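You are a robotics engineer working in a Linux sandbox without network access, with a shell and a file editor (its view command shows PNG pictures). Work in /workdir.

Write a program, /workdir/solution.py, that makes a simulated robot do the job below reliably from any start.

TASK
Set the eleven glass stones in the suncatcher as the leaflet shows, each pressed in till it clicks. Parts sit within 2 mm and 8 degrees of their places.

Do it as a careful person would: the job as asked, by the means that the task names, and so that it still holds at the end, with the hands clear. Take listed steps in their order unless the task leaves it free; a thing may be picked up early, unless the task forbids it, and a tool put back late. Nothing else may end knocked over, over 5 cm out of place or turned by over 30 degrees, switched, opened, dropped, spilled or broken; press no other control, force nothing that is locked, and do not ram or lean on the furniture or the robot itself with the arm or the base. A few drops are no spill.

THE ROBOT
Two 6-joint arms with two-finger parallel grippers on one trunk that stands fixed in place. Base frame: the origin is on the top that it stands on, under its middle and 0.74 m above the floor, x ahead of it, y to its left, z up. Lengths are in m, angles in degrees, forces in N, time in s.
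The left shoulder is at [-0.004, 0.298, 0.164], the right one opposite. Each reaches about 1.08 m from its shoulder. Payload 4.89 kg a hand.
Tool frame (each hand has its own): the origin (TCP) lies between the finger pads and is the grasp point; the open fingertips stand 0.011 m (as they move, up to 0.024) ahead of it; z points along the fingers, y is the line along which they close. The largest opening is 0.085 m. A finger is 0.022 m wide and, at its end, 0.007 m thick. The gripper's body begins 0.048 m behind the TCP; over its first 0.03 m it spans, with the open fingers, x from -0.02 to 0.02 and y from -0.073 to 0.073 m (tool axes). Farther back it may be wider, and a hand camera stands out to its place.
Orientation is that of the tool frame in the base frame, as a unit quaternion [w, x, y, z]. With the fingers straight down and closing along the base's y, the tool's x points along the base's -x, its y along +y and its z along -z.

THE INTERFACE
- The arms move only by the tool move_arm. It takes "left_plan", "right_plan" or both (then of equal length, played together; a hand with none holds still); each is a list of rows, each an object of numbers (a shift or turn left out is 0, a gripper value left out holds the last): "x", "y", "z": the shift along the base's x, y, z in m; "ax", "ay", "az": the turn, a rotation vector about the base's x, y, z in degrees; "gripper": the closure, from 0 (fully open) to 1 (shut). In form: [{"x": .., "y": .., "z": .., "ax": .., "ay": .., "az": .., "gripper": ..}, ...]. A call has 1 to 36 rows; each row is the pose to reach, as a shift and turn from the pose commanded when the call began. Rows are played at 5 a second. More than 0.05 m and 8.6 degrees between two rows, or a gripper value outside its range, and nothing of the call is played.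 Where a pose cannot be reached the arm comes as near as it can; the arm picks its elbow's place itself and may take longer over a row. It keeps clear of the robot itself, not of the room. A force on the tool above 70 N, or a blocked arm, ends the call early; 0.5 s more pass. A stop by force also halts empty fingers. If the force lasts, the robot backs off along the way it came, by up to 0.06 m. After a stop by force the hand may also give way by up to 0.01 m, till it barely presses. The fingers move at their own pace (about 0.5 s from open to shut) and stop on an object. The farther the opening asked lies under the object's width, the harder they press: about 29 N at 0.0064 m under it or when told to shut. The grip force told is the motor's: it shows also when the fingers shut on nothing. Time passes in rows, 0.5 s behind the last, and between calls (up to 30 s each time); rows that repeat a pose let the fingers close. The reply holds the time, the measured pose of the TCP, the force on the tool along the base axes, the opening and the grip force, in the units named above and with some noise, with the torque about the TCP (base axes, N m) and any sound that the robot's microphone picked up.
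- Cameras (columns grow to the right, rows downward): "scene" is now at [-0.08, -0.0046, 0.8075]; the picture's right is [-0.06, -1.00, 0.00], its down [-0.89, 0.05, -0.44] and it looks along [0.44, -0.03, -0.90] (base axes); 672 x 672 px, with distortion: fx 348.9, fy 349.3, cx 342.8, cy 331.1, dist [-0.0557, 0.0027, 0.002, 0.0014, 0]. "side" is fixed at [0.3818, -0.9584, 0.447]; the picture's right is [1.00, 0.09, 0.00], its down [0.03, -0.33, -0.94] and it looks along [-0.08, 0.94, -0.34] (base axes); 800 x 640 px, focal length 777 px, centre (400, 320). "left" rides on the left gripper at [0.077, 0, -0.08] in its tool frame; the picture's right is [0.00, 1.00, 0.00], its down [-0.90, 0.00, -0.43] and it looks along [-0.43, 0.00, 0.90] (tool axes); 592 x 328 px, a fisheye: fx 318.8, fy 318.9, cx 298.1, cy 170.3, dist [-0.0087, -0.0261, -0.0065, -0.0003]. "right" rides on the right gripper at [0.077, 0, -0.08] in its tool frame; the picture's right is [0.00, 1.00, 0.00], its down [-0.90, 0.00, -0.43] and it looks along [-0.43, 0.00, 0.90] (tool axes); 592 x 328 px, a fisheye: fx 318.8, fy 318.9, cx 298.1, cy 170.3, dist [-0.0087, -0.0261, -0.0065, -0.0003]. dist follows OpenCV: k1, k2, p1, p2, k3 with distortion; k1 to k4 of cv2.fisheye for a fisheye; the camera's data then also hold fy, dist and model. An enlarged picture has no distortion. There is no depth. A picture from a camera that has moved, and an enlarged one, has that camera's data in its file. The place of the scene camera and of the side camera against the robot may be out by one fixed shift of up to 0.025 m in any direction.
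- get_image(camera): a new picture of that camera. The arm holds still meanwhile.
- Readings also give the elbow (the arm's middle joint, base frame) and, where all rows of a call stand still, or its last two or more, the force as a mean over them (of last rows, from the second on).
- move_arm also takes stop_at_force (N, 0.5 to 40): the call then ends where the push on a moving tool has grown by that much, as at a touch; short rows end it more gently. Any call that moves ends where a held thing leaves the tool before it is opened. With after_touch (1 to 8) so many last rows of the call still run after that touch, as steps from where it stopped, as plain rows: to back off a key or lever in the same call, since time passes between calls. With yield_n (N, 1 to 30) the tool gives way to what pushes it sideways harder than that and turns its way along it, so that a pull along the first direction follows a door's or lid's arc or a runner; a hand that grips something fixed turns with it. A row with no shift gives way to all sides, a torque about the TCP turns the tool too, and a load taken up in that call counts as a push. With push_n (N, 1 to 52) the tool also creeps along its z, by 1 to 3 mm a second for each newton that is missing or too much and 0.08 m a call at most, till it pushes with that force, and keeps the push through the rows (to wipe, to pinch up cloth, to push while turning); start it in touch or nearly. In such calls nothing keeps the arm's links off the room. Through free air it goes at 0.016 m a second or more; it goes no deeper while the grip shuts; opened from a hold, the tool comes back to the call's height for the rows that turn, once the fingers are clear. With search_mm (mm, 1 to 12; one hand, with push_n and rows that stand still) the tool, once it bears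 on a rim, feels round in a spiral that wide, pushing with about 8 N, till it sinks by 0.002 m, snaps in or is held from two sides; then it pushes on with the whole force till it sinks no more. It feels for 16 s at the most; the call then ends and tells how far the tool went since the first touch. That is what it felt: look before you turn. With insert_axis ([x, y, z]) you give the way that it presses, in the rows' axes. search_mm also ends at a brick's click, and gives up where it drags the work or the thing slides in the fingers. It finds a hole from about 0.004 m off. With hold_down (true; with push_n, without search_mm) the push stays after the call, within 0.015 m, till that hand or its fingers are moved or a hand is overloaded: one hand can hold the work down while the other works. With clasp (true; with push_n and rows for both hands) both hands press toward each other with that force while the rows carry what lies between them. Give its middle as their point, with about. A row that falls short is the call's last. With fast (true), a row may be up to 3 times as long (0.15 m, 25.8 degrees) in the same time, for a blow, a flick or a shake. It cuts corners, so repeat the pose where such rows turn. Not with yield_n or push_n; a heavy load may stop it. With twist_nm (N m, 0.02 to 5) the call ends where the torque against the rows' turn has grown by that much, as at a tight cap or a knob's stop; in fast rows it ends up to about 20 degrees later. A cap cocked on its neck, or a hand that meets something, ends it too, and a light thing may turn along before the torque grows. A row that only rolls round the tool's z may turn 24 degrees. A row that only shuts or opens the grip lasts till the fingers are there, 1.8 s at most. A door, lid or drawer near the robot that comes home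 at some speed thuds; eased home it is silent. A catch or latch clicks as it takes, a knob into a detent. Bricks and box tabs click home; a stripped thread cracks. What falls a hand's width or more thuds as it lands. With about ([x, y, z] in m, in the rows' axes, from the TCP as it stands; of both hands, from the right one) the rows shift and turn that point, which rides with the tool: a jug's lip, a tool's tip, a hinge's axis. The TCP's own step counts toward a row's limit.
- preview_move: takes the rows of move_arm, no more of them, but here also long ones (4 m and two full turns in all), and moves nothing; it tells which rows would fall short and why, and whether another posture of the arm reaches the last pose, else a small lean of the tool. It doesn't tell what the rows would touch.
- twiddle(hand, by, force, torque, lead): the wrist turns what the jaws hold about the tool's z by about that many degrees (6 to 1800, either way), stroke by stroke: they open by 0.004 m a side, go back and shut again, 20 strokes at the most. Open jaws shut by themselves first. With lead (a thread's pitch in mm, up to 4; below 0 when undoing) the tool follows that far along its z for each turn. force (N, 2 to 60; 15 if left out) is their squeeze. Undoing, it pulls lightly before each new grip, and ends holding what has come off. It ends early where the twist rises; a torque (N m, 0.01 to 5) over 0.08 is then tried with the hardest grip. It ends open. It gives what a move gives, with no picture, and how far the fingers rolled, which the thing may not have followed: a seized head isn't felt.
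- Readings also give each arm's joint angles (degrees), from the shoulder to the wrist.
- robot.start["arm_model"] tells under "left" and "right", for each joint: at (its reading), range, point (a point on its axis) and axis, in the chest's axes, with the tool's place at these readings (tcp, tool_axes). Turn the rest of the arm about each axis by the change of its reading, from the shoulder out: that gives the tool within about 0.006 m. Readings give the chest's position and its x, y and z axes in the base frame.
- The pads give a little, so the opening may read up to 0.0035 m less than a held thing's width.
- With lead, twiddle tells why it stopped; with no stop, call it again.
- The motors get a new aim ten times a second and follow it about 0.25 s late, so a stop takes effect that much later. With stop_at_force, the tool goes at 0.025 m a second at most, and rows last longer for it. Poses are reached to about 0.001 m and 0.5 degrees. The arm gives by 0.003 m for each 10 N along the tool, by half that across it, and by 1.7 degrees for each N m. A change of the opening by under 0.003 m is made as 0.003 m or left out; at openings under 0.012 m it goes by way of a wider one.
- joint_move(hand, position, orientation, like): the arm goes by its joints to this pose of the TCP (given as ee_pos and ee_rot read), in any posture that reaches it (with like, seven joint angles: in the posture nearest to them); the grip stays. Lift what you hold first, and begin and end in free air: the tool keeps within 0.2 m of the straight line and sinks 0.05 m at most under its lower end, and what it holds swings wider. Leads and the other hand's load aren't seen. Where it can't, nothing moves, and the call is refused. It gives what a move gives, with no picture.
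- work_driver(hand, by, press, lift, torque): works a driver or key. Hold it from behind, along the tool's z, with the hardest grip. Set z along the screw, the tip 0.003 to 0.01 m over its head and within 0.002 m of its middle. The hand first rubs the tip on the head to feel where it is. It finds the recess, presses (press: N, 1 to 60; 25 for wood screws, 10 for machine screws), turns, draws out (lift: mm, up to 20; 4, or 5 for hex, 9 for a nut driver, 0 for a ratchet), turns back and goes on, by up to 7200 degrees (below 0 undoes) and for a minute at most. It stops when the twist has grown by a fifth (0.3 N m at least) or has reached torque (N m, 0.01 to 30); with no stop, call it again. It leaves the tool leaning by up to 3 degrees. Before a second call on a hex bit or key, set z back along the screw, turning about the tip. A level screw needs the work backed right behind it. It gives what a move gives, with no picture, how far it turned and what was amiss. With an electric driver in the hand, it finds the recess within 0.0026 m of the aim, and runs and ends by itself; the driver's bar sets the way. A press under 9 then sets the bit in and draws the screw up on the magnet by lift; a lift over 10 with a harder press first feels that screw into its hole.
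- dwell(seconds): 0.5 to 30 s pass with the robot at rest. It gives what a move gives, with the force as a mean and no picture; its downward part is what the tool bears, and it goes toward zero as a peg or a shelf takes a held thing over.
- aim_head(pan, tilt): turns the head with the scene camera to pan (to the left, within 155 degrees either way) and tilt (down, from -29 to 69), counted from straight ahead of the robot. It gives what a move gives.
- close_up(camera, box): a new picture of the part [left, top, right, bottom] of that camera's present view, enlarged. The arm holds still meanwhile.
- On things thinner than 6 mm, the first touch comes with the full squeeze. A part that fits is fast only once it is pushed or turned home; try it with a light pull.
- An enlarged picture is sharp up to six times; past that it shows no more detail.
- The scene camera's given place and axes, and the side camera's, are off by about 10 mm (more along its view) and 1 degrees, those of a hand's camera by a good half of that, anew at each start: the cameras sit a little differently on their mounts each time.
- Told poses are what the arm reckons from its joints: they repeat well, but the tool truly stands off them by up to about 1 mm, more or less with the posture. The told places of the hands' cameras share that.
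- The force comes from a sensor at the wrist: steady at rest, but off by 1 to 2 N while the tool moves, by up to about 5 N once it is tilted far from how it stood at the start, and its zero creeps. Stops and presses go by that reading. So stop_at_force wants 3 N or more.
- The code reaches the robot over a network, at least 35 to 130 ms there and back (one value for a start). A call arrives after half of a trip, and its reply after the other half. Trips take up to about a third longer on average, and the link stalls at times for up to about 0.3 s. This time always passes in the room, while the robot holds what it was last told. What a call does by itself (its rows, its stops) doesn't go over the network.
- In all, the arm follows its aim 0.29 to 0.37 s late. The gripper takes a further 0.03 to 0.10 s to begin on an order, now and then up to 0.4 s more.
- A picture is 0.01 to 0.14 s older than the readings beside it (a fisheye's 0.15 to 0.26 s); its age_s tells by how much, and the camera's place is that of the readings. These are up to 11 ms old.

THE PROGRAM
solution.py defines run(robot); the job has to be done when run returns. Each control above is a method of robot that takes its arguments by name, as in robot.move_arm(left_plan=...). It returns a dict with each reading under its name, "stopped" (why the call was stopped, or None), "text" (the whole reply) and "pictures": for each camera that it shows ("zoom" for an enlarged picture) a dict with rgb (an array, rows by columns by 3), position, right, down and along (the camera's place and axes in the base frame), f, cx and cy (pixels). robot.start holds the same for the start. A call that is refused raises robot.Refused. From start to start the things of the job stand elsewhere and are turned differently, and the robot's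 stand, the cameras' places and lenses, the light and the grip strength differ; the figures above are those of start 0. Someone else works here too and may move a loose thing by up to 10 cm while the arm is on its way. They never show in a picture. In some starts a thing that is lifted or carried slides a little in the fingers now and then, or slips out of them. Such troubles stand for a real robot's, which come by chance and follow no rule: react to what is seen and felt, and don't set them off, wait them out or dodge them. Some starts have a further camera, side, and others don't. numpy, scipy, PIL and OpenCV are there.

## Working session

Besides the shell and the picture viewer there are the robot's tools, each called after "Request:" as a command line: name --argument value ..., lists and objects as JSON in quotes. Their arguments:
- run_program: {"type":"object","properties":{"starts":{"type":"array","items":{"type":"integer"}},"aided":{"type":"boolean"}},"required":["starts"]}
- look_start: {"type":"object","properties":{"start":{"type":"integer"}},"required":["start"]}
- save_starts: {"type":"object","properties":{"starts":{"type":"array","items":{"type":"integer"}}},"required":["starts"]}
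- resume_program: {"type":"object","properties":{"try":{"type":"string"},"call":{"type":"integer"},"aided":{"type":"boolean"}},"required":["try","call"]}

Start 0 reads:
t: 0.0
left_ee_pos: [0.5609, 0.0087, 0.3343]
left_ee_rot: [0.0, 0.0, 1.0, 0.0]
left_ft_force: [0.0, 0.0, 0.0]
left_ft_torque: [0.0, 0.0, 0.0]
left_grip_width: 0.0852
left_grip_force: 0.0
left_joint angles: [27.5, 19.6, 0.0, 68.6, 88.2, 90.0, 27.5]
left_elbow: [0.183, 0.3479, 0.564]
right_ee_pos: [0.5504, -0.4892, 0.3218]
right_ee_rot: [0.0, 0.0, 1.0, 0.0]
right_ft_force: [0.0, 0.0, 0.0]
right_ft_torque: [0.0, 0.0, 0.0]
right_grip_width: 0.0852
right_grip_force: 0.1
right_joint angles: [-23.8, -2.0, 0.0, 95.6, 93.6, 90.0, -23.8]
right_elbow: [0.0501, -0.4079, 0.5891]
chest position: [0.0002, -0.0, 0.1642]
chest axes: [[1.0, 0.0004, 0.0], [-0.0004, 1.0, 0.0], [0.0, 0.0, 1.0]]
head pan, tilt: [-3.3, 63.7]
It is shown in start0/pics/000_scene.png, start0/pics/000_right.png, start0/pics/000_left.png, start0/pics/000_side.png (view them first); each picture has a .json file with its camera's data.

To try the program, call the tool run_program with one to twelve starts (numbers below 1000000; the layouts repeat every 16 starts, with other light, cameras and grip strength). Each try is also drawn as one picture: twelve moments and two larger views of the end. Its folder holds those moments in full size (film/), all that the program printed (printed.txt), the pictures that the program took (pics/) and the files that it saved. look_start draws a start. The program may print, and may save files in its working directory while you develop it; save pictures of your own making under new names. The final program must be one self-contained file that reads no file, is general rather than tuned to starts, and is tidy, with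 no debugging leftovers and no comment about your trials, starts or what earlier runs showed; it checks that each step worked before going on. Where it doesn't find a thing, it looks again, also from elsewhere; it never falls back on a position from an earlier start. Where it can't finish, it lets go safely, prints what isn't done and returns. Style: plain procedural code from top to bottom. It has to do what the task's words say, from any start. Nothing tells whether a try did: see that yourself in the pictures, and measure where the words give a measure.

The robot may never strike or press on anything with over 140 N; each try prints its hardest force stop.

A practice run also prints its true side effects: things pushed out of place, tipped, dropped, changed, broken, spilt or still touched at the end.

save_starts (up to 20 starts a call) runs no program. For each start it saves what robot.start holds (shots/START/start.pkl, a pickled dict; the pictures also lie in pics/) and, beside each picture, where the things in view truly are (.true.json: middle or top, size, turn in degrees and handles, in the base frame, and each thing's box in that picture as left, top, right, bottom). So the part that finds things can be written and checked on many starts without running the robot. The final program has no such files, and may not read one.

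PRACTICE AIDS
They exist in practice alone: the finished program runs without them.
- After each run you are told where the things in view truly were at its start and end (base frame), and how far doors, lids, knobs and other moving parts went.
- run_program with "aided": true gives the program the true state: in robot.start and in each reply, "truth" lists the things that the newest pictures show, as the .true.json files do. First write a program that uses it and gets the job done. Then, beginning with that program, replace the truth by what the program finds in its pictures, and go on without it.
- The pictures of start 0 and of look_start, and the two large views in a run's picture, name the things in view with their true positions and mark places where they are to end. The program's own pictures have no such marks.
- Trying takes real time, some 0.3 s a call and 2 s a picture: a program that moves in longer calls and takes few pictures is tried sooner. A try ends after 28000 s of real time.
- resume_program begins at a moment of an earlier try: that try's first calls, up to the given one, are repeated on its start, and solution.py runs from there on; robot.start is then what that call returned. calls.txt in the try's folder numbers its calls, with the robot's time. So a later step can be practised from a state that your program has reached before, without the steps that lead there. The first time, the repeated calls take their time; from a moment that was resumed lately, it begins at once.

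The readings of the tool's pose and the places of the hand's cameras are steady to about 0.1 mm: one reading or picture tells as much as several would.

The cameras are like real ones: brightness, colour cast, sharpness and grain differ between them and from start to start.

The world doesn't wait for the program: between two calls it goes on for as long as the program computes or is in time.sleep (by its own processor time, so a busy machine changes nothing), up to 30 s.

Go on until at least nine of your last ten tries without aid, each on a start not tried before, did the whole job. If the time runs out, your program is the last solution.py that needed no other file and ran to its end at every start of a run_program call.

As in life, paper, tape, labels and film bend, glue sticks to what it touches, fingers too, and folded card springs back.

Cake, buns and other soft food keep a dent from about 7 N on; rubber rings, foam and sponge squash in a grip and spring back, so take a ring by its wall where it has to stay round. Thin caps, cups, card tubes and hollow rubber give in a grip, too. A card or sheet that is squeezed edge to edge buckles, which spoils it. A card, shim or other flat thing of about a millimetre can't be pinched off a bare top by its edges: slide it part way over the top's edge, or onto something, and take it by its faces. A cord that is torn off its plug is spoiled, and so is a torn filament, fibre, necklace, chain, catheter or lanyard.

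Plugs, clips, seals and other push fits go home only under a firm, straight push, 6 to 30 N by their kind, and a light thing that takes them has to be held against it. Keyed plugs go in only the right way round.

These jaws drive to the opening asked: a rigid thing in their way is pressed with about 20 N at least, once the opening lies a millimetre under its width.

```bash
cd /workdir; ls -laR . | head -50; cat start0/pics/*.json; nproc; free -g; python3 -c "import cv2, numpy, scipy; print(cv2.__version__, numpy.__version__, scipy.__version__)"; pip list 2>/dev/null
```

```text
.:
total 16
drwxr-xr-x  4 agent agent 4096 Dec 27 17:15 .
drwxr-xr-x 22 root  root  4096 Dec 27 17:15 ..
drwxr-xr-x  2 agent agent 4096 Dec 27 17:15 pics
drwxr-xr-x  3 agent agent 4096 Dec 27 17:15 start0

./pics:
total 8
drwxr-xr-x 2 agent agent 4096 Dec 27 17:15 .
drwxr-xr-x 4 agent agent 4096 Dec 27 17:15 ..

./start0:
total 12
drwxr-xr-x 3 agent agent 4096 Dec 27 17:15 .
drwxr-xr-x 4 agent agent 4096 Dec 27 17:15 ..
drwxr-xr-x 2 agent agent 4096 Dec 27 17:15 pics

./start0/pics:
total 1956
drwxr-xr-x 2 agent agent   4096 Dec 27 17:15 .
drwxr-xr-x 3 agent agent   4096 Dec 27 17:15 ..
-rw-r--r-- 1 agent agent    273 Jan  1  1970 000_left.json
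-rw-r--r-- 1 agent agent 323222 Jan  1  1970 000_left.png
-rw-r--r-- 1 agent agent    274 Jan  1  1970 000_right.json
-rw-r--r-- 1 agent agent 274688 Jan  1  1970 000_right.png
-rw-r--r-- 1 agent agent    274 Jan  1  1970 000_scene.json
-rw-r--r-- 1 agent agent 623279 Jan  1  1970 000_scene.png
-rw-r--r-- 1 agent agent    195 Jan  1  1970 000_side.json
-rw-r--r-- 1 agent agent 746861 Jan  1  1970 000_side.png
{"position": [0.4838, 0.0076, 0.4146], "right": [-0.002, 1.0, 0.0005], "down": [0.9029, 0.0016, 0.4298], "along": [0.4298, 0.0013, -0.9029], "f": 318.8, "cx": 298.1, "cy": 170.3, "fy": 318.9, "dist": [-0.0087, -0.0261, -0.0065, -0.0003], "model": "fisheye", "age_s": 0.233}{"position": [0.4732, -0.4887, 0.4013], "right": [-0.0021, 1.0, 0.0005], "down": [0.9028, 0.0018, 0.4301], "along": [0.4301, 0.0014, -0.9028], "f": 318.8, "cx": 298.1, "cy": 170.3, "fy": 318.9, "dist": [-0.0087, -0.0261, -0.0065, -0.0003], "model": "fisheye", "age_s": 0.24}{"position": [-0.08, -0.0046, 0.8075], "right": [-0.0567, -0.9984, 0.0], "down": [-0.8947, 0.0508, -0.4437], "along": [0.443, -0.0252, -0.8962], "f": 348.9, "cx": 342.8, "cy": 331.1, "fy": 349.3, "dist": [-0.0557, 0.0027, 0.002, 0.0014, 0], "model": "radial", "age_s": 0.02}{"position": [0.3818, -0.9584, 0.447], "right": [0.9961, 0.088, 0.0], "down": [0.0296, -0.3344, -0.942], "along": [-0.0829, 0.9383, -0.3357], "f": 777.3, "cx": 400.0, "cy": 320.0, "age_s": 0.113}2
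               total        used        free      shared  buff/cache   available
Mem:               3           0           3           0           0           3
Swap:              0           0           0
4.12.0 2.3.5 1.16.1
```

View /workdir/start0/pics/000_scene.png

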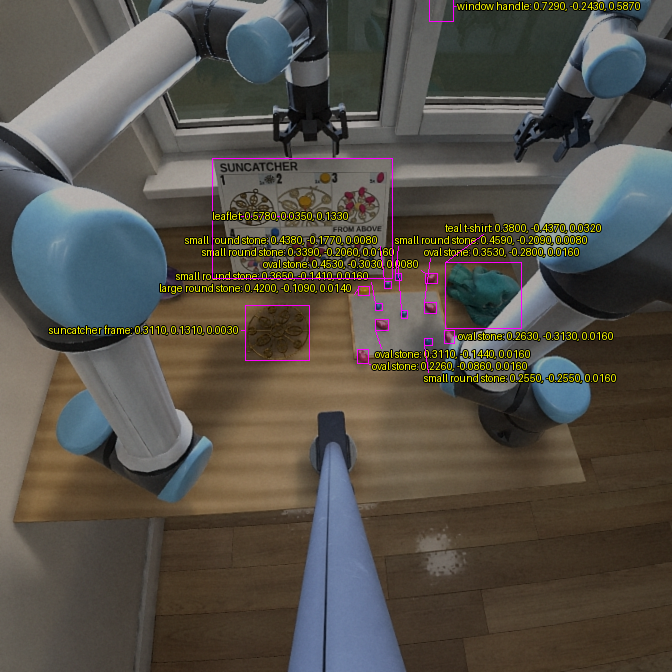

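View /workdir/start0/pics/000_right.png

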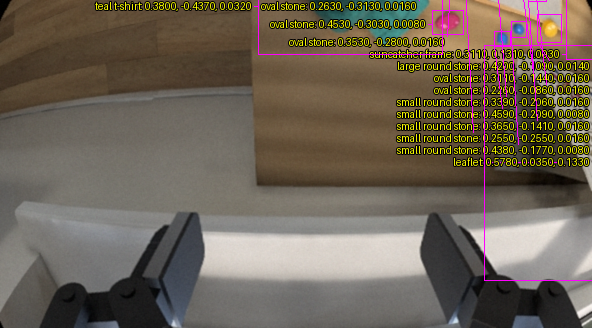

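View /workdir/start0/pics/000_left.png

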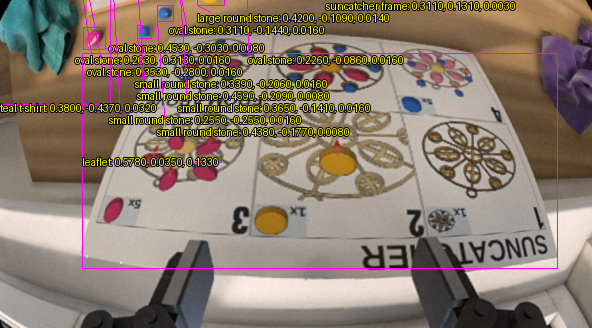

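View /workdir/start0/pics/000_side.png

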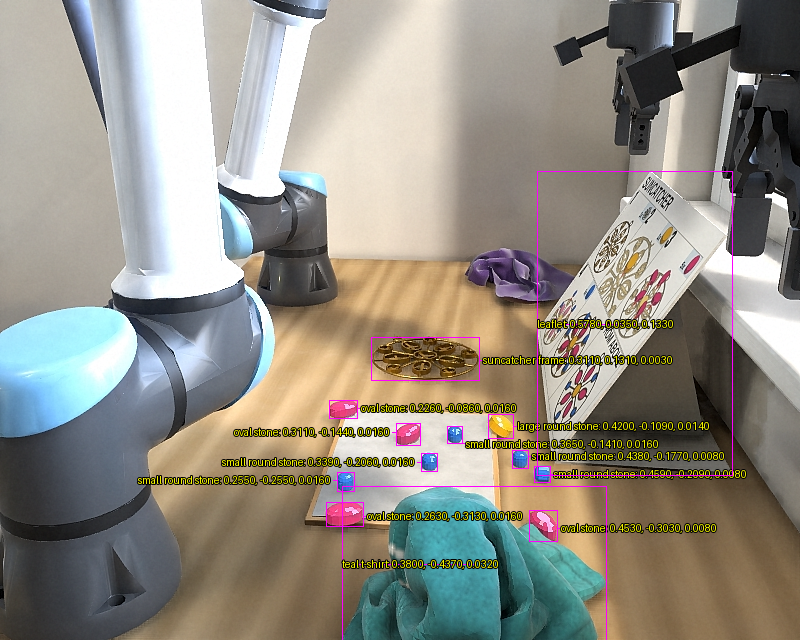

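Request:
save_starts --starts '[0,1,2,3,4,5,6,7,8,9,10,11,12,13,14,15]'

```text
shots/0: start.pkl, pics/000_scene.true.json, pics/000_right.true.json, pics/000_left.true.json, pics/000_side.true.json
shots/1: start.pkl, pics/000_scene.true.json, pics/000_right.true.json, pics/000_left.true.json, pics/000_side.true.json
shots/2: start.pkl, pics/000_scene.true.json, pics/000_right.true.json, pics/000_left.true.json, pics/000_side.true.json
shots/3: start.pkl, pics/000_scene.true.json, pics/000_right.true.json, pics/000_left.true.json, pics/000_side.true.json
shots/4: start.pkl, pics/000_scene.true.json, pics/000_right.true.json, pics/000_left.true.json, pics/000_side.true.json
shots/5: start.pkl, pics/000_scene.true.json, pics/000_right.true.json, pics/000_left.true.json, pics/000_side.true.json
shots/6: start.pkl, pics/000_scene.true.json, pics/000_right.true.json, pics/000_left.true.json, pics/000_side.true.json
shots/7: start.pkl, pics/000_scene.true.json, pics/000_right.true.json, pics/000_left.true.json, pics/000_side.true.json
shots/8: start.pkl, pics/000_scene.true.json, pics/000_right.true.json, pics/000_left.true.json, pics/000_side.true.json
shots/9: start.pkl, pics/000_scene.true.json, pics/000_right.true.json, pics/000_left.true.json, pics/000_side.true.json
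shots/10: start.pkl, pics/000_scene.true.json, pics/000_right.true.json, pics/000_left.true.json, pics/000_side.true.json
shots/11: start.pkl, pics/000_scene.true.json, pics/000_right.true.json, pics/000_left.true.json, pics/000_side.true.json
shots/12: start.pkl, pics/000_scene.true.json, pics/000_right.true.json, pics/000_left.true.json, pics/000_side.true.json
shots/13: start.pkl, pics/000_scene.true.json, pics/000_right.true.json, pics/000_left.true.json, pics/000_side.true.json
shots/14: start.pkl, pics/000_scene.true.json, pics/000_right.true.json, pics/000_left.true.json, pics/000_side.true.json
shots/15: start.pkl, pics/000_scene.true.json, pics/000_right.true.json, pics/000_left.true.json, pics/000_side.true.json
```

```bash
cd /workdir; ls shots/0 shots/0/pics; cat shots/0/pics/000_scene.true.json; python3 -c "
import pickle
d=pickle.load(open('shots/0/start.pkl','rb'))
for k,v in d.items():
    if k!='pictures': print(k,':',v)
for k,v in d['pictures'].items(): print(k,{a:(b if a!='rgb' else b.shape) for a,b in v.items()})
"
```

```text
shots/0:
pics
start.pkl

shots/0/pics:
000_left.json
000_left.png
000_left.true.json
000_right.json
000_right.png
000_right.true.json
000_scene.json
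000_scene.png
000_scene.true.json
000_side.json
000_side.png
000_side.true.json
{"time_s": 0.0, "things": [{"name": "suncatcher frame", "centre": [0.311, 0.131, 0.003], "size": [0.162, 0.178, 0.008], "yaw": 33.0, "tilt": 0, "foot_top_z": [-0.001, 0.007], "box": [245, 305, 309, 360]}, {"name": "large round stone", "centre": [0.42, -0.109, 0.014], "size": [0.03, 0.03, 0.016], "yaw": -78.0, "tilt": 30, "foot_top_z": [-0.002, 0.029], "box": [358, 286, 369, 295]}, {"name": "oval stone", "centre": [0.453, -0.303, 0.008], "size": [0.036, 0.022, 0.016], "yaw": -64.0, "tilt": 0, "foot_top_z": [0.0, 0.016], "box": [425, 273, 437, 283]}, {"name": "oval stone", "centre": [0.263, -0.313, 0.016], "size": [0.036, 0.022, 0.016], "yaw": -162.0, "tilt": 0, "foot_top_z": [0.008, 0.024], "box": [444, 330, 454, 343]}, {"name": "oval stone", "centre": [0.311, -0.144, 0.016], "size": [0.036, 0.022, 0.016], "yaw": 54.0, "tilt": 0, "foot_top_z": [0.008, 0.024], "box": [375, 319, 388, 330]}, {"name": "oval stone", "centre": [0.226, -0.086, 0.016], "size": [0.036, 0.022, 0.016], "yaw": -154.0, "tilt": 0, "foot_top_z": [0.008, 0.024], "box": [357, 349, 368, 363]}, {"name": "oval stone", "centre": [0.353, -0.28, 0.016], "size": [0.036, 0.022, 0.016], "yaw": -140.0, "tilt": 0, "foot_top_z": [0.008, 0.024], "box": [424, 302, 436, 313]}, {"name": "small round stone", "centre": [0.339, -0.206, 0.016], "size": [0.017, 0.017, 0.016], "yaw": -32.0, "tilt": 0, "foot_top_z": [0.008, 0.024], "box": [401, 310, 407, 318]}, {"name": "small round stone", "centre": [0.459, -0.209, 0.008], "size": [0.017, 0.017, 0.016], "yaw": 89.0, "tilt": 90, "foot_top_z": [-0.002, 0.018], "box": [395, 273, 401, 280]}, {"name": "small round stone", "centre": [0.365, -0.141, 0.016], "size": [0.017, 0.017, 0.016], "yaw": -168.0, "tilt":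 0, "foot_top_z": [0.008, 0.024], "box": [375, 303, 382, 310]}, {"name": "small round stone", "centre": [0.255, -0.255, 0.016], "size": [0.017, 0.017, 0.016], "yaw": -99.0, "tilt": 0, "foot_top_z": [0.008, 0.024], "box": [424, 338, 432, 345]}, {"name": "small round stone", "centre": [0.438, -0.177, 0.008], "size": [0.017, 0.017, 0.016], "yaw": 82.0, "tilt": 0, "foot_top_z": [0.0, 0.016], "box": [384, 281, 391, 288]}, {"name": "leaflet", "centre": [0.578, 0.035, 0.133], "size": [0.42, 0.193, 0.265], "yaw": -92.0, "tilt": 0, "foot_top_z": [0.0, 0.265], "box": [212, 158, 392, 278]}, {"name": "teal t-shirt", "centre": [0.38, -0.437, 0.032], "corners": [[0.281, -0.507, 0.004], [0.329, -0.538, 0.004], [0.498, -0.389, 0.008], [0.424, -0.338, 0.002]], "top_z": 0.111, "own_corners": [[0.385, -0.516, 0.001], [0.376, -0.444, 0.001], [0.478, -0.387, 0.001], [0.303, -0.492, 0.001]], "lies_open": 0.2, "neck": [0.402, -0.353, 0.005], "box": [445, 262, 521, 328]}, {"name": "window handle", "centre": [0.729, -0.243, 0.587], "handles": [[0.721, -0.244, 0.548]], "moves": "turns", "axis": [-1.0, 0.0, 0.0], "pivot": [0.763, -0.244, 0.628], "now": 0.0, "shut_open": [0.0, 90.0], "box": [429, -37, 453, 21]}]}stopped : None
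text : t: 0.0
left_ee_pos: [0.5609, 0.0087, 0.3343]
left_ee_rot: [0.0, 0.0, 1.0, 0.0]
left_ft_force: [0.0, 0.0, 0.0]
left_ft_torque: [0.0, 0.0, 0.0]
left_grip_width: 0.0852
left_grip_force: 0.0
left_joint angles: [27.5, 19.6, 0.0, 68.6, 88.2, 90.0, 27.5]
left_elbow: [0.183, 0.3479, 0.564]
right_ee_pos: [0.5504, -0.4892, 0.3218]
right_ee_rot: [0.0, 0.0, 1.0, 0.0]
right_ft_force: [0.0, 0.0, 0.0]
right_ft_torque: [0.0, 0.0, 0.0]
right_grip_width: 0.0852
right_grip_force: 0.1
right_joint angles: [-23.8, -2.0, 0.0, 95.6, 93.6, 90.0, -23.8]
right_elbow: [0.0501, -0.4079, 0.5891]
chest position: [0.0002, -0.0, 0.1642]
chest axes: [[1.0, 0.0004, 0.0], [-0.0004, 1.0, 0.0], [0.0, 0.0, 1.0]]
head pan, tilt: [-3.3, 63.7]
t : 0.0
left_ee_pos : [0.5609, 0.0087, 0.3343]
left_ee_rot : [0.0, 0.0, 1.0, 0.0]
left_ft_force : [0.0, 0.0, 0.0]
left_ft_torque : [0.0, 0.0, 0.0]
left_grip_width : 0.0852
left_grip_force : 0.0
left_joint angles : [27.5, 19.6, 0.0, 68.6, 88.2, 90.0, 27.5]
left_elbow : [0.183, 0.3479, 0.564]
right_ee_pos : [0.5504, -0.4892, 0.3218]
right_ee_rot : [0.0, 0.0, 1.0, 0.0]
right_ft_force : [0.0, 0.0, 0.0]
right_ft_torque : [0.0, 0.0, 0.0]
right_grip_width : 0.0852
right_grip_force : 0.1
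right_joint angles : [-23.8, -2.0, 0.0, 95.6, 93.6, 90.0, -23.8]
right_elbow : [0.0501, -0.4079, 0.5891]
chest position : [0.0002, -0.0, 0.1642]
chest axes : [[1.0, 0.0004, 0.0], [-0.0004, 1.0, 0.0], [0.0, 0.0, 1.0]]
head pan, tilt : [-3.3, 63.7]
arm_model : {'left': {'at': [27.48, 19.59, 0.0, 68.63, 88.2, 90.0, 27.49], 'range': [[-170.0, 170.0], [-95.0, 112.0], [0.0, 0.0], [2.0, 164.0], [-66.0, 273.0], [-170.0, 170.0], [-175.0, 175.0]], 'point': [[0.06, 0.42, 0.0], [-0.0037, 0.2976, 0.0], [-0.0037, 0.2976, 0.0], [0.1832, 0.3481, 0.4004], [0.5308, 0.1673, 0.4126], [0.4722, 0.0546, 0.4126], [0.5609, 0.0085, 0.3126]], 'axis': [[0.0, 0.0, -1.0], [0.4614, 0.8872, 0.0], [0.0, 0.0, 0.0], [0.4614, 0.8872, 0.0], [-0.4614, -0.8872, 0.0], [0.8872, -0.4614, -0.0003], [0.0003, -0.0002, 1.0]], 'slides': [False, False, False, False, False, False, False], 'tcp': [0.5608, 0.0085, 0.1706], 'tool_axes': [[-1.0, -0.0002, 0.0003], [-0.0002, 1.0, 0.0002], [-0.0003, 0.0002, -1.0]]}, 'right': {'at': [-23.76, -1.97, 0.0, 95.59, 93.62, 90.0, -23.78], 'range': [[-170.0, 170.0], [-95.0, 112.0], [0.0, 0.0], [2.0, 164.0], [-66.0, 273.0], [-170.0, 170.0], [-175.0, 175.0]], 'point': [[0.06, -0.42, 0.0], [0.1156, -0.2937, 0.0], [0.1156, -0.2937, 0.0], [0.0494, -0.4077, 0.4248], [0.4075, -0.5653, 0.4], [0.4586, -0.4491, 0.4], [0.5502, -0.4894, 0.3]], 'axis': [[0.0, 0.0, 1.0], [0.4029, 0.9152, 0.0], [0.0, 0.0, 0.0], [0.4029, 0.9152, 0.0], [-0.4029, -0.9152, 0.0], [-0.9152, 0.4029, 0.0], [0.0, 0.0, -1.0]], 'slides': [False, False, False, False, False, False, False], 'tcp': [0.5502, -0.4894, 0.158], 'tool_axes': [[-1.0, -0.0002, 0.0], [-0.0002, 1.0, 0.0], [0.0, 0.0, -1.0]]}}
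scene {'position': array([-0.08  , -0.0046,  0.8075]), 'right': array([-0.0567, -0.9984,  0.    ]), 'down': array([-0.8947,  0.0508, -0.4437]), 'along': array([ 0.443 , -0.0252, -0.8962]), 'f': 348.9, 'cx': 342.8, 'cy': 331.1, 'fy': 349.3, 'dist': array([-0.0557,  0.0027,  0.002 ,  0.0014,  0.    ]), 'model': 'radial', 'age_s': 0.02, 'rgb': (672, 672, 3)}
right {'position': array([ 0.4732, -0.4887,  0.4013]), 'right': array([-2.1e-03,  1.0e+00,  5.0e-04]), 'down': array([0.9028, 0.0018, 0.4301]), 'along': array([ 0.4301,  0.0014, -0.9028]), 'f': 318.8, 'cx': 298.1, 'cy': 170.3, 'fy': 318.9, 'dist': array([-0.0087, -0.0261, -0.0065, -0.0003]), 'model': 'fisheye', 'age_s': 0.24, 'rgb': (328, 592, 3)}
left {'position': array([0.4838, 0.0076, 0.4146]), 'right': array([-2.e-03,  1.e+00,  5.e-04]), 'down': array([0.9029, 0.0016, 0.4298]), 'along': array([ 0.4298,  0.0013, -0.9029]), 'f': 318.8, 'cx': 298.1, 'cy': 170.3, 'fy': 318.9, 'dist': array([-0.0087, -0.0261, -0.0065, -0.0003]), 'model': 'fisheye', 'age_s': 0.233, 'rgb': (328, 592, 3)}
side {'position': array([ 0.3818, -0.9584,  0.447 ]), 'right': array([0.9961, 0.088 , 0.    ]), 'down': array([ 0.0296, -0.3344, -0.942 ]), 'along': array([-0.0829,  0.9383, -0.3357]), 'f': 777.3, 'cx': 400.0, 'cy': 320.0, 'age_s': 0.113, 'rgb': (640, 800, 3)}
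```

```bash
cd /workdir; mkdir -p tmp; cat > tmp/mont.py <<'E'
import pickle, numpy as np, cv2
ims=[]
for s in range(16):
    d=pickle.load(open(f'shots/{s}/start.pkl','rb'))
    im=d['pictures']['scene']['rgb'][80:480,100:600].copy()
    cv2.putText(im,str(s),(5,25),0,0.9,(255,255,0),2)
    ims.append(im)
for k in range(2):
    m=np.vstack([np.hstack(ims[k*8+r*4:k*8+r*4+4]) for r in range(2)])
    cv2.imwrite(f'tmp/m{k}.png',m[...,::-1])
E
python3 tmp/mont.py
```

```text
(no output)
```

View /workdir/tmp/m0.png

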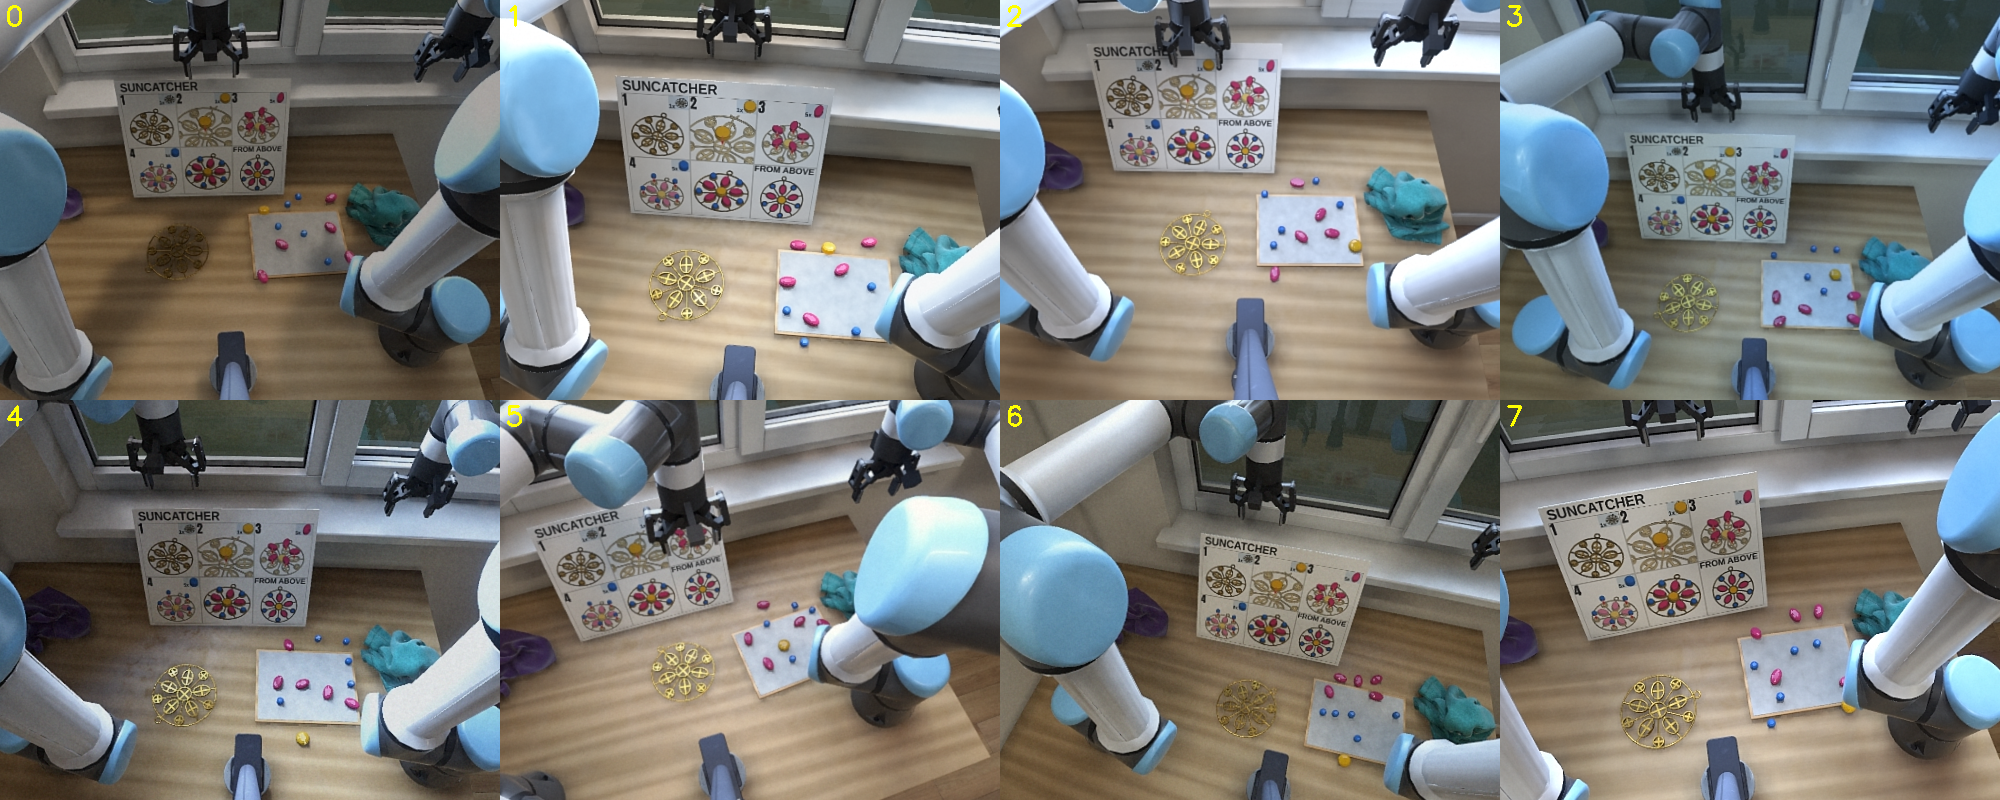

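View /workdir/tmp/m1.png

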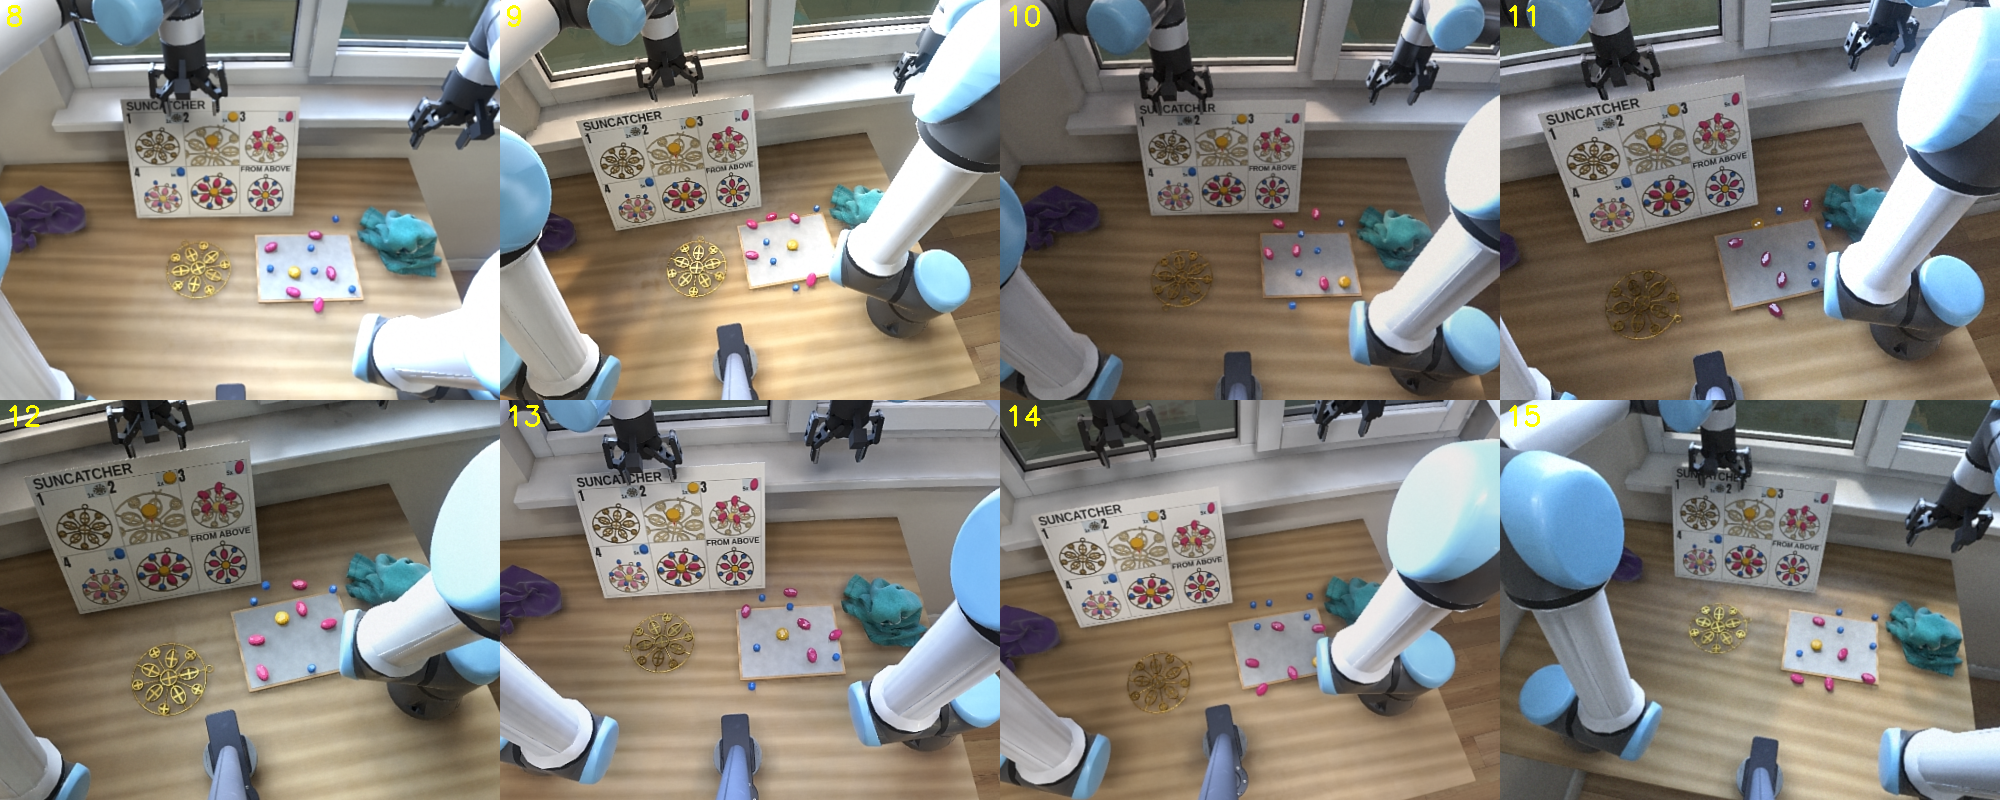

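```bash
cd /workdir; cat > tmp/lst.py <<'E'
import pickle, json,glob
for s in range(16):
    d=pickle.load(open(f'shots/{s}/start.pkl','rb'))
    T={}
    for f in glob.glob(f'shots/{s}/pics/*.true.json'):
        for t in json.load(open(f))['things']:
            T[(t['name'],tuple(t.get('centre',t.get('top',[]))))]=t
    print('==',s,list(d['pictures']),d['left_ee_pos'],d['right_ee_pos'],d['head pan, tilt'],d['chest position'])
    line=[]
    for k,t in sorted(T.items()):
        if 'stone' in k[0]: line.append(f"{k[0][0]}({k[1][0]:.2f},{k[1][1]:.2f},{k[1][2]*1000:.0f}{',T%d'%t['tilt'] if t['tilt'] else ''})")
        else: print('  ',k,t.get('size'),t.get('yaw'))
    print('  ',' '.join(line))
E
python3 tmp/lst.py
```

```text
== 0 ['scene', 'right', 'left', 'side'] [0.5609, 0.0087, 0.3343] [0.5504, -0.4892, 0.3218] [-3.3, 63.7] [0.0002, -0.0, 0.1642]
   ('leaflet', (0.578, 0.035, 0.133)) [0.42, 0.193, 0.265] -92.0
   ('suncatcher frame', (0.311, 0.131, 0.003)) [0.162, 0.178, 0.008] 33.0
   ('teal t-shirt', (0.38, -0.437, 0.032)) None None
   ('window handle', (0.729, -0.243, 0.587)) None None
   l(0.42,-0.11,14,T30) o(0.23,-0.09,16) o(0.26,-0.31,16) o(0.31,-0.14,16) o(0.35,-0.28,16) o(0.45,-0.30,8) s(0.26,-0.26,16) s(0.34,-0.21,16) s(0.36,-0.14,16) s(0.44,-0.18,8) s(0.46,-0.21,8,T90)
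== 1 ['scene', 'right', 'left', 'side'] [0.6449, 0.0606, 0.2471] [0.5299, -0.5185, 0.2531] [4.1, 64.2] [-0.0001, -0.0001, 0.1641]
   ('leaflet', (0.477, 0.07, 0.133)) [0.42, 0.193, 0.265] -90.0
   ('suncatcher frame', (0.21, 0.13, 0.003)) [0.162, 0.178, 0.008] 63.0
   ('teal t-shirt', (0.28, -0.437, 0.032)) None None
   ('window handle', (0.629, -0.243, 0.587)) None None
   l(0.33,-0.18,12,T21) o(0.16,-0.14,16) o(0.23,-0.09,16) o(0.27,-0.20,16) o(0.33,-0.11,8) o(0.35,-0.27,8) s(0.11,-0.13,8) s(0.14,-0.23,16) s(0.16,-0.30,16) s(0.17,-0.09,16) s(0.24,-0.27,16)
== 2 ['scene', 'right', 'left', 'side'] [0.5488, 0.1153, 0.2491] [0.5141, -0.2994, 0.2829] [0.6, 68.8] [0.0001, -0.0, 0.1639]
   ('leaflet', (0.528, 0.146, 0.133)) [0.42, 0.193, 0.265] -91.0
   ('suncatcher frame', (0.238, 0.134, 0.003)) [0.162, 0.178, 0.008] -111.0
   ('teal t-shirt', (0.33, -0.387, 0.032)) None None
   ('white bead board', (0.269, -0.14, 0.004)) [0.25, 0.19, 0.008] -90.0
   l(0.22,-0.25,16) o(0.15,-0.06,8) o(0.24,-0.12,16) o(0.25,-0.20,16) o(0.30,-0.17,16) o(0.40,-0.12,8,T180) s(0.22,-0.06,16) s(0.26,-0.07,16) s(0.33,-0.22,16) s(0.36,-0.04,16) s(0.40,-0.17,8)
== 3 ['scene', 'right', 'left', 'side'] [0.6059, 0.1211, 0.245] [0.5389, -0.4569, 0.2855] [2.9, 62.8] [0.0001, 0.0, 0.1641]
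   ('leaflet', (0.468, 0.125, 0.133)) [0.42, 0.193, 0.265] -91.0
   ('suncatcher frame', (0.181, 0.184, 0.003)) [0.162, 0.178, 0.008] 26.0
   ('teal t-shirt', (0.28, -0.387, 0.032)) None None
   ('window handle', (0.629, -0.193, 0.587)) None None
   l(0.27,-0.21,16) o(0.14,-0.06,16) o(0.15,-0.25,16) o(0.17,-0.13,16) o(0.20,-0.06,16) o(0.21,-0.26,16) s(0.22,-0.18,16) s(0.26,-0.14,16) s(0.33,-0.05,8) s(0.35,-0.23,8) s(0.35,-0.16,8)
== 4 ['scene', 'right', 'left', 'side'] [0.5336, 0.1733, 0.3311] [0.5736, -0.3612, 0.2388] [2.6, 63.6] [0.0001, -0.0001, 0.164]
   ('leaflet', (0.479, 0.066, 0.133)) [0.42, 0.193, 0.265] -89.0
   ('suncatcher frame', (0.181, 0.165, 0.003)) [0.162, 0.178, 0.008] 49.0
   ('teal t-shirt', (0.28, -0.387, 0.032)) None None
   ('window handle', (0.629, -0.193, 0.587)) None None
   l(0.09,-0.12,8) o(0.17,-0.25,16) o(0.20,-0.19,16) o(0.22,-0.13,16) o(0.22,-0.07,16) o(0.33,-0.10,12,T16) s(0.17,-0.07,16) s(0.22,-0.25,16) s(0.28,-0.25,16) s(0.34,-0.25,8) s(0.35,-0.18,8)
== 5 ['scene', 'right', 'left', 'side'] [0.3829, -0.0642, 0.314] [0.4523, -0.5006, 0.2656] [-16.3, 64.6] [-0.0001, -0.0001, 0.164]
   ('leaflet', (0.528, 0.056, 0.133)) [0.42, 0.193, 0.265] -90.0
   ('suncatcher frame', (0.28, 0.03, 0.003)) [0.162, 0.178, 0.008] -61.0
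   ('teal t-shirt', (0.33, -0.487, 0.032)) None None
   ('white bead board', (0.249, -0.25, 0.004)) [0.25, 0.19, 0.008] -86.0
   ('window handle', (0.679, -0.293, 0.587)) None None
   l(0.26,-0.24,16) o(0.22,-0.18,16) o(0.29,-0.36,16) o(0.30,-0.16,16) o(0.31,-0.30,16) o(0.40,-0.23,8) s(0.20,-0.35,16) s(0.22,-0.24,16) s(0.33,-0.22,16) s(0.34,-0.35,16) s(0.37,-0.31,8,T90)
== 6 ['scene', 'right', 'left', 'side'] [0.5419, 0.144, 0.3192] [0.5036, -0.3728, 0.325] [13.6, 61.4] [-0.0, 0.0, 0.164]
   ('leaflet', (0.463, 0.084, 0.133)) [0.42, 0.193, 0.265] -90.0
   ('suncatcher frame', (0.195, 0.091, 0.003)) [0.162, 0.178, 0.008] -135.0
   ('teal t-shirt', (0.28, -0.437, 0.032)) None None
   ('window handle', (0.629, -0.244, 0.587)) None None
   l(0.11,-0.17,12,T19) o(0.28,-0.11,16) o(0.30,-0.23,16) o(0.33,-0.14,8) o(0.33,-0.18,8) o(0.35,-0.23,8) s(0.17,-0.19,16) s(0.22,-0.10,16) s(0.22,-0.13,16) s(0.23,-0.17,16) s(0.26,-0.29,16)
== 7 ['scene', 'right', 'left', 'side'] [0.561, 0.0111, 0.343] [0.5606, -0.4945, 0.3174] [-7.7, 65.2] [-0.0, -0.0, 0.1641]
   ('leaflet', (0.469, 0.067, 0.133)) [0.42, 0.193, 0.265] -86.0
   ('suncatcher frame', (0.176, 0.116, 0.003)) [0.162, 0.178, 0.008] -165.0
   ('teal t-shirt', (0.28, -0.437, 0.032)) None None
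   ('window handle', (0.629, -0.243, 0.587)) None None
   l(0.12,-0.27,14,T32) o(0.17,-0.28,16) o(0.20,-0.13,16) o(0.32,-0.11,16,T33) o(0.35,-0.21,8) o(0.35,-0.26,8) s(0.11,-0.10,8) s(0.16,-0.13,16) s(0.24,-0.09,16) s(0.26,-0.18,16) s(0.27,-0.24,16)
== 8 ['scene', 'right', 'left', 'side'] [0.5568, 0.0696, 0.3242] [0.4665, -0.411, 0.3149] [-1.5, 59.9] [0.0001, -0.0001, 0.1641]
   ('leaflet', (0.623, 0.039, 0.133)) [0.42, 0.193, 0.265] -90.0
   ('suncatcher frame', (0.376, 0.082, 0.003)) [0.162, 0.178, 0.008] -64.0
   ('teal t-shirt', (0.43, -0.437, 0.032)) None None
   ('white bead board', (0.369, -0.19, 0.004)) [0.25, 0.19, 0.008] -90.0
   ('window handle', (0.779, -0.243, 0.587)) None None
   l(0.35,-0.16,16) o(0.26,-0.20,12,T18) o(0.29,-0.15,16) o(0.34,-0.24,16) o(0.42,-0.10,16) o(0.45,-0.22,16) s(0.30,-0.29,16) s(0.35,-0.20,16) s(0.36,-0.10,16) s(0.41,-0.20,16) s(0.51,-0.28,8,T90)
== 9 ['scene', 'right', 'left', 'side'] [0.6011, 0.0391, 0.271] [0.5548, -0.5688, 0.2437] [-11.4, 63.7] [-0.0, 0.0001, 0.1642]
   ('leaflet', (0.511, 0.064, 0.133)) [0.42, 0.193, 0.265] -90.0
   ('suncatcher frame', (0.267, 0.059, 0.003)) [0.162, 0.178, 0.008] -104.0
   ('teal t-shirt', (0.33, -0.437, 0.032)) None None
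   ('window handle', (0.679, -0.243, 0.587)) None None
   l(0.27,-0.20,16) o(0.17,-0.23,14,T27) o(0.26,-0.09,16) o(0.35,-0.23,16) o(0.36,-0.11,16) o(0.37,-0.17,12,T27) s(0.16,-0.18,8) s(0.22,-0.31,16) s(0.24,-0.14,16) s(0.29,-0.14,16) s(0.38,-0.30,8)
== 10 ['scene', 'right', 'left', 'side'] [0.5493, 0.1144, 0.3105] [0.6073, -0.3773, 0.2862] [-1.1, 61.3] [-0.0, 0.0001, 0.1641]
   ('leaflet', (0.579, 0.031, 0.133)) [0.42, 0.193, 0.265] -90.0
   ('suncatcher frame', (0.28, 0.144, 0.003)) [0.162, 0.178, 0.008] 66.0
   ('teal t-shirt', (0.38, -0.437, 0.032)) None None
   ('white bead board', (0.319, -0.19, 0.004)) [0.25, 0.19, 0.008] -90.0
   ('window handle', (0.729, -0.243, 0.587)) None None
   l(0.26,-0.27,16) o(0.26,-0.22,16) o(0.34,-0.09,16) o(0.35,-0.16,16) o(0.44,-0.12,8) o(0.47,-0.23,8) s(0.20,-0.14,9,T90) s(0.29,-0.16,16) s(0.35,-0.22,16) s(0.40,-0.18,16) s(0.44,-0.30,8)
== 11 ['scene', 'right', 'left', 'side'] [0.602, 0.0591, 0.2484] [0.5677, -0.469, 0.2656] [-12.4, 63.2] [-0.0, 0.0, 0.164]
   ('leaflet', (0.517, 0.024, 0.133)) [0.42, 0.193, 0.265] -87.0
   ('suncatcher frame', (0.229, 0.112, 0.003)) [0.162, 0.178, 0.008] 144.0
   ('teal t-shirt', (0.33, -0.437, 0.032)) None None
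   ('window handle', (0.679, -0.243, 0.587)) None None
   l(0.37,-0.17,13,T24) o(0.15,-0.16,8) o(0.22,-0.19,16) o(0.27,-0.17,16) o(0.33,-0.11,16) o(0.40,-0.31,8) s(0.19,-0.26,16) s(0.23,-0.27,16) s(0.29,-0.28,16) s(0.33,-0.34,8,T180) s(0.40,-0.23,8)
== 12 ['scene', 'right', 'left', 'side'] [0.5611, 0.0132, 0.251] [0.4803, -0.4291, 0.3359] [-13.2, 68.2] [-0.0, 0.0002, 0.1641]
   ('leaflet', (0.477, 0.054, 0.133)) [0.42, 0.193, 0.265] -92.0
   ('suncatcher frame', (0.193, 0.084, 0.003)) [0.162, 0.178, 0.008] -179.0
   ('teal t-shirt', (0.28, -0.437, 0.032)) None None
   l(0.27,-0.17,16) o(0.16,-0.10,16) o(0.23,-0.11,16) o(0.23,-0.27,16) o(0.28,-0.22,16) o(0.34,-0.23,8) s(0.14,-0.20,16) s(0.17,-0.31,16) s(0.31,-0.30,16) s(0.33,-0.12,8) s(0.36,-0.16,8,T90)
== 13 ['scene', 'right', 'left', 'side'] [0.5414, 0.1469, 0.2719] [0.5607, -0.2447, 0.2838] [-4.3, 66.7] [-0.0002, -0.0, 0.1639]
   ('leaflet', (0.519, 0.115, 0.133)) [0.42, 0.193, 0.265] -90.0
   ('suncatcher frame', (0.286, 0.179, 0.003)) [0.162, 0.178, 0.008] 8.0
   ('teal t-shirt', (0.33, -0.387, 0.032)) None None
   ('white bead board', (0.269, -0.14, 0.004)) [0.25, 0.19, 0.008] -90.0
   ('window handle', (0.679, -0.194, 0.587)) None None
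   l(0.28,-0.12,16) o(0.22,-0.19,16) o(0.27,-0.25,16) o(0.31,-0.18,16) o(0.35,-0.04,16) o(0.40,-0.16,8) s(0.16,-0.04,8,T90) s(0.21,-0.25,16) s(0.25,-0.06,16) s(0.36,-0.15,16) s(0.39,-0.09,8)
== 14 ['scene', 'right', 'left', 'side'] [0.5551, 0.0818, 0.3437] [0.5611, -0.3795, 0.3309] [-11.8, 68.8] [0.0, -0.0001, 0.1639]
   ('leaflet', (0.473, 0.118, 0.133)) [0.42, 0.193, 0.265] -91.0
   ('suncatcher frame', (0.191, 0.129, 0.003)) [0.162, 0.178, 0.008] -158.0
   ('teal t-shirt', (0.28, -0.437, 0.032)) None None
   ('window handle', (0.629, -0.243, 0.587)) None None
   l(0.15,-0.27,16) o(0.11,-0.11,12,T22) o(0.14,-0.20,16) o(0.18,-0.10,16) o(0.24,-0.30,16) o(0.27,-0.19,16) s(0.28,-0.14,16) s(0.28,-0.28,16) s(0.35,-0.30,8) s(0.35,-0.19,8) s(0.35,-0.14,8)
== 15 ['scene', 'right', 'left', 'side'] [0.6235, 0.1979, 0.2634] [0.4855, -0.282, 0.2912] [10.1, 63.0] [-0.0001, -0.0, 0.1639]
   ('leaflet', (0.626, 0.127, 0.133)) [0.42, 0.193, 0.265] -89.0
   ('suncatcher frame', (0.376, 0.164, 0.003)) [0.162, 0.178, 0.008] -154.0
   ('teal t-shirt', (0.43, -0.387, 0.032)) None None
   ('white bead board', (0.369, -0.14, 0.004)) [0.25, 0.19, 0.008] -90.0
   ('window handle', (0.779, -0.194, 0.587)) None None
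   l(0.36,-0.10,16) o(0.26,-0.14,8) o(0.26,-0.06,8) o(0.28,-0.24,16) o(0.34,-0.17,16) o(0.43,-0.10,16) s(0.33,-0.06,16) s(0.38,-0.25,16) s(0.41,-0.16,16) s(0.48,-0.16,8) s(0.48,-0.26,8)
```

```bash
cd /workdir; cat > solution.py <<'E'
import numpy as np, cv2, pickle
def run(robot):
    def save(n,r):
        for k,p in r['pictures'].items():
            print(n,k,{a:(b if a!='rgb' else b.shape) for a,b in p.items()})
    print(robot.start.keys())
    r=robot.close_up(camera='scene',box=[210,150,395,285]); save('a',r); print(r['text']); print(r.keys())
    r=robot.close_up(camera='scene',box=[220,160,310,225]); save('a',r)
    r=robot.close_up(camera='scene',box=[300,160,395,225]); save('a',r)
    r=robot.close_up(camera='scene',box=[220,220,310,285]); save('a',r)
    r=robot.close_up(camera='scene',box=[300,220,395,285]); save('a',r)
    r=robot.close_up(camera='scene',box=[235,295,320,370]); save('a',r)
    r=robot.close_up(camera='scene',box=[345,260,460,370]); save('a',r)
    r=robot.close_up(camera='side',box=[360,310,490,400]); save('a',r)
    r=robot.close_up(camera='side',box=[440,400,570,500]); save('a',r)
    r=robot.close_up(camera='side',box=[320,390,450,490]); save('a',r)
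    r=robot.close_up(camera='left',box=[80,30,560,280]); save('a',r)
    print(r['text'])
    r=robot.move_arm(left_plan=[{'x':-0.04*i,'y':0.02*i} for i in range(1,7)]); print(r['text']); print(r.keys()); save('m',r)
    r=robot.get_image(camera='left'); save('g',r)
E
```

```text
(no output)
```

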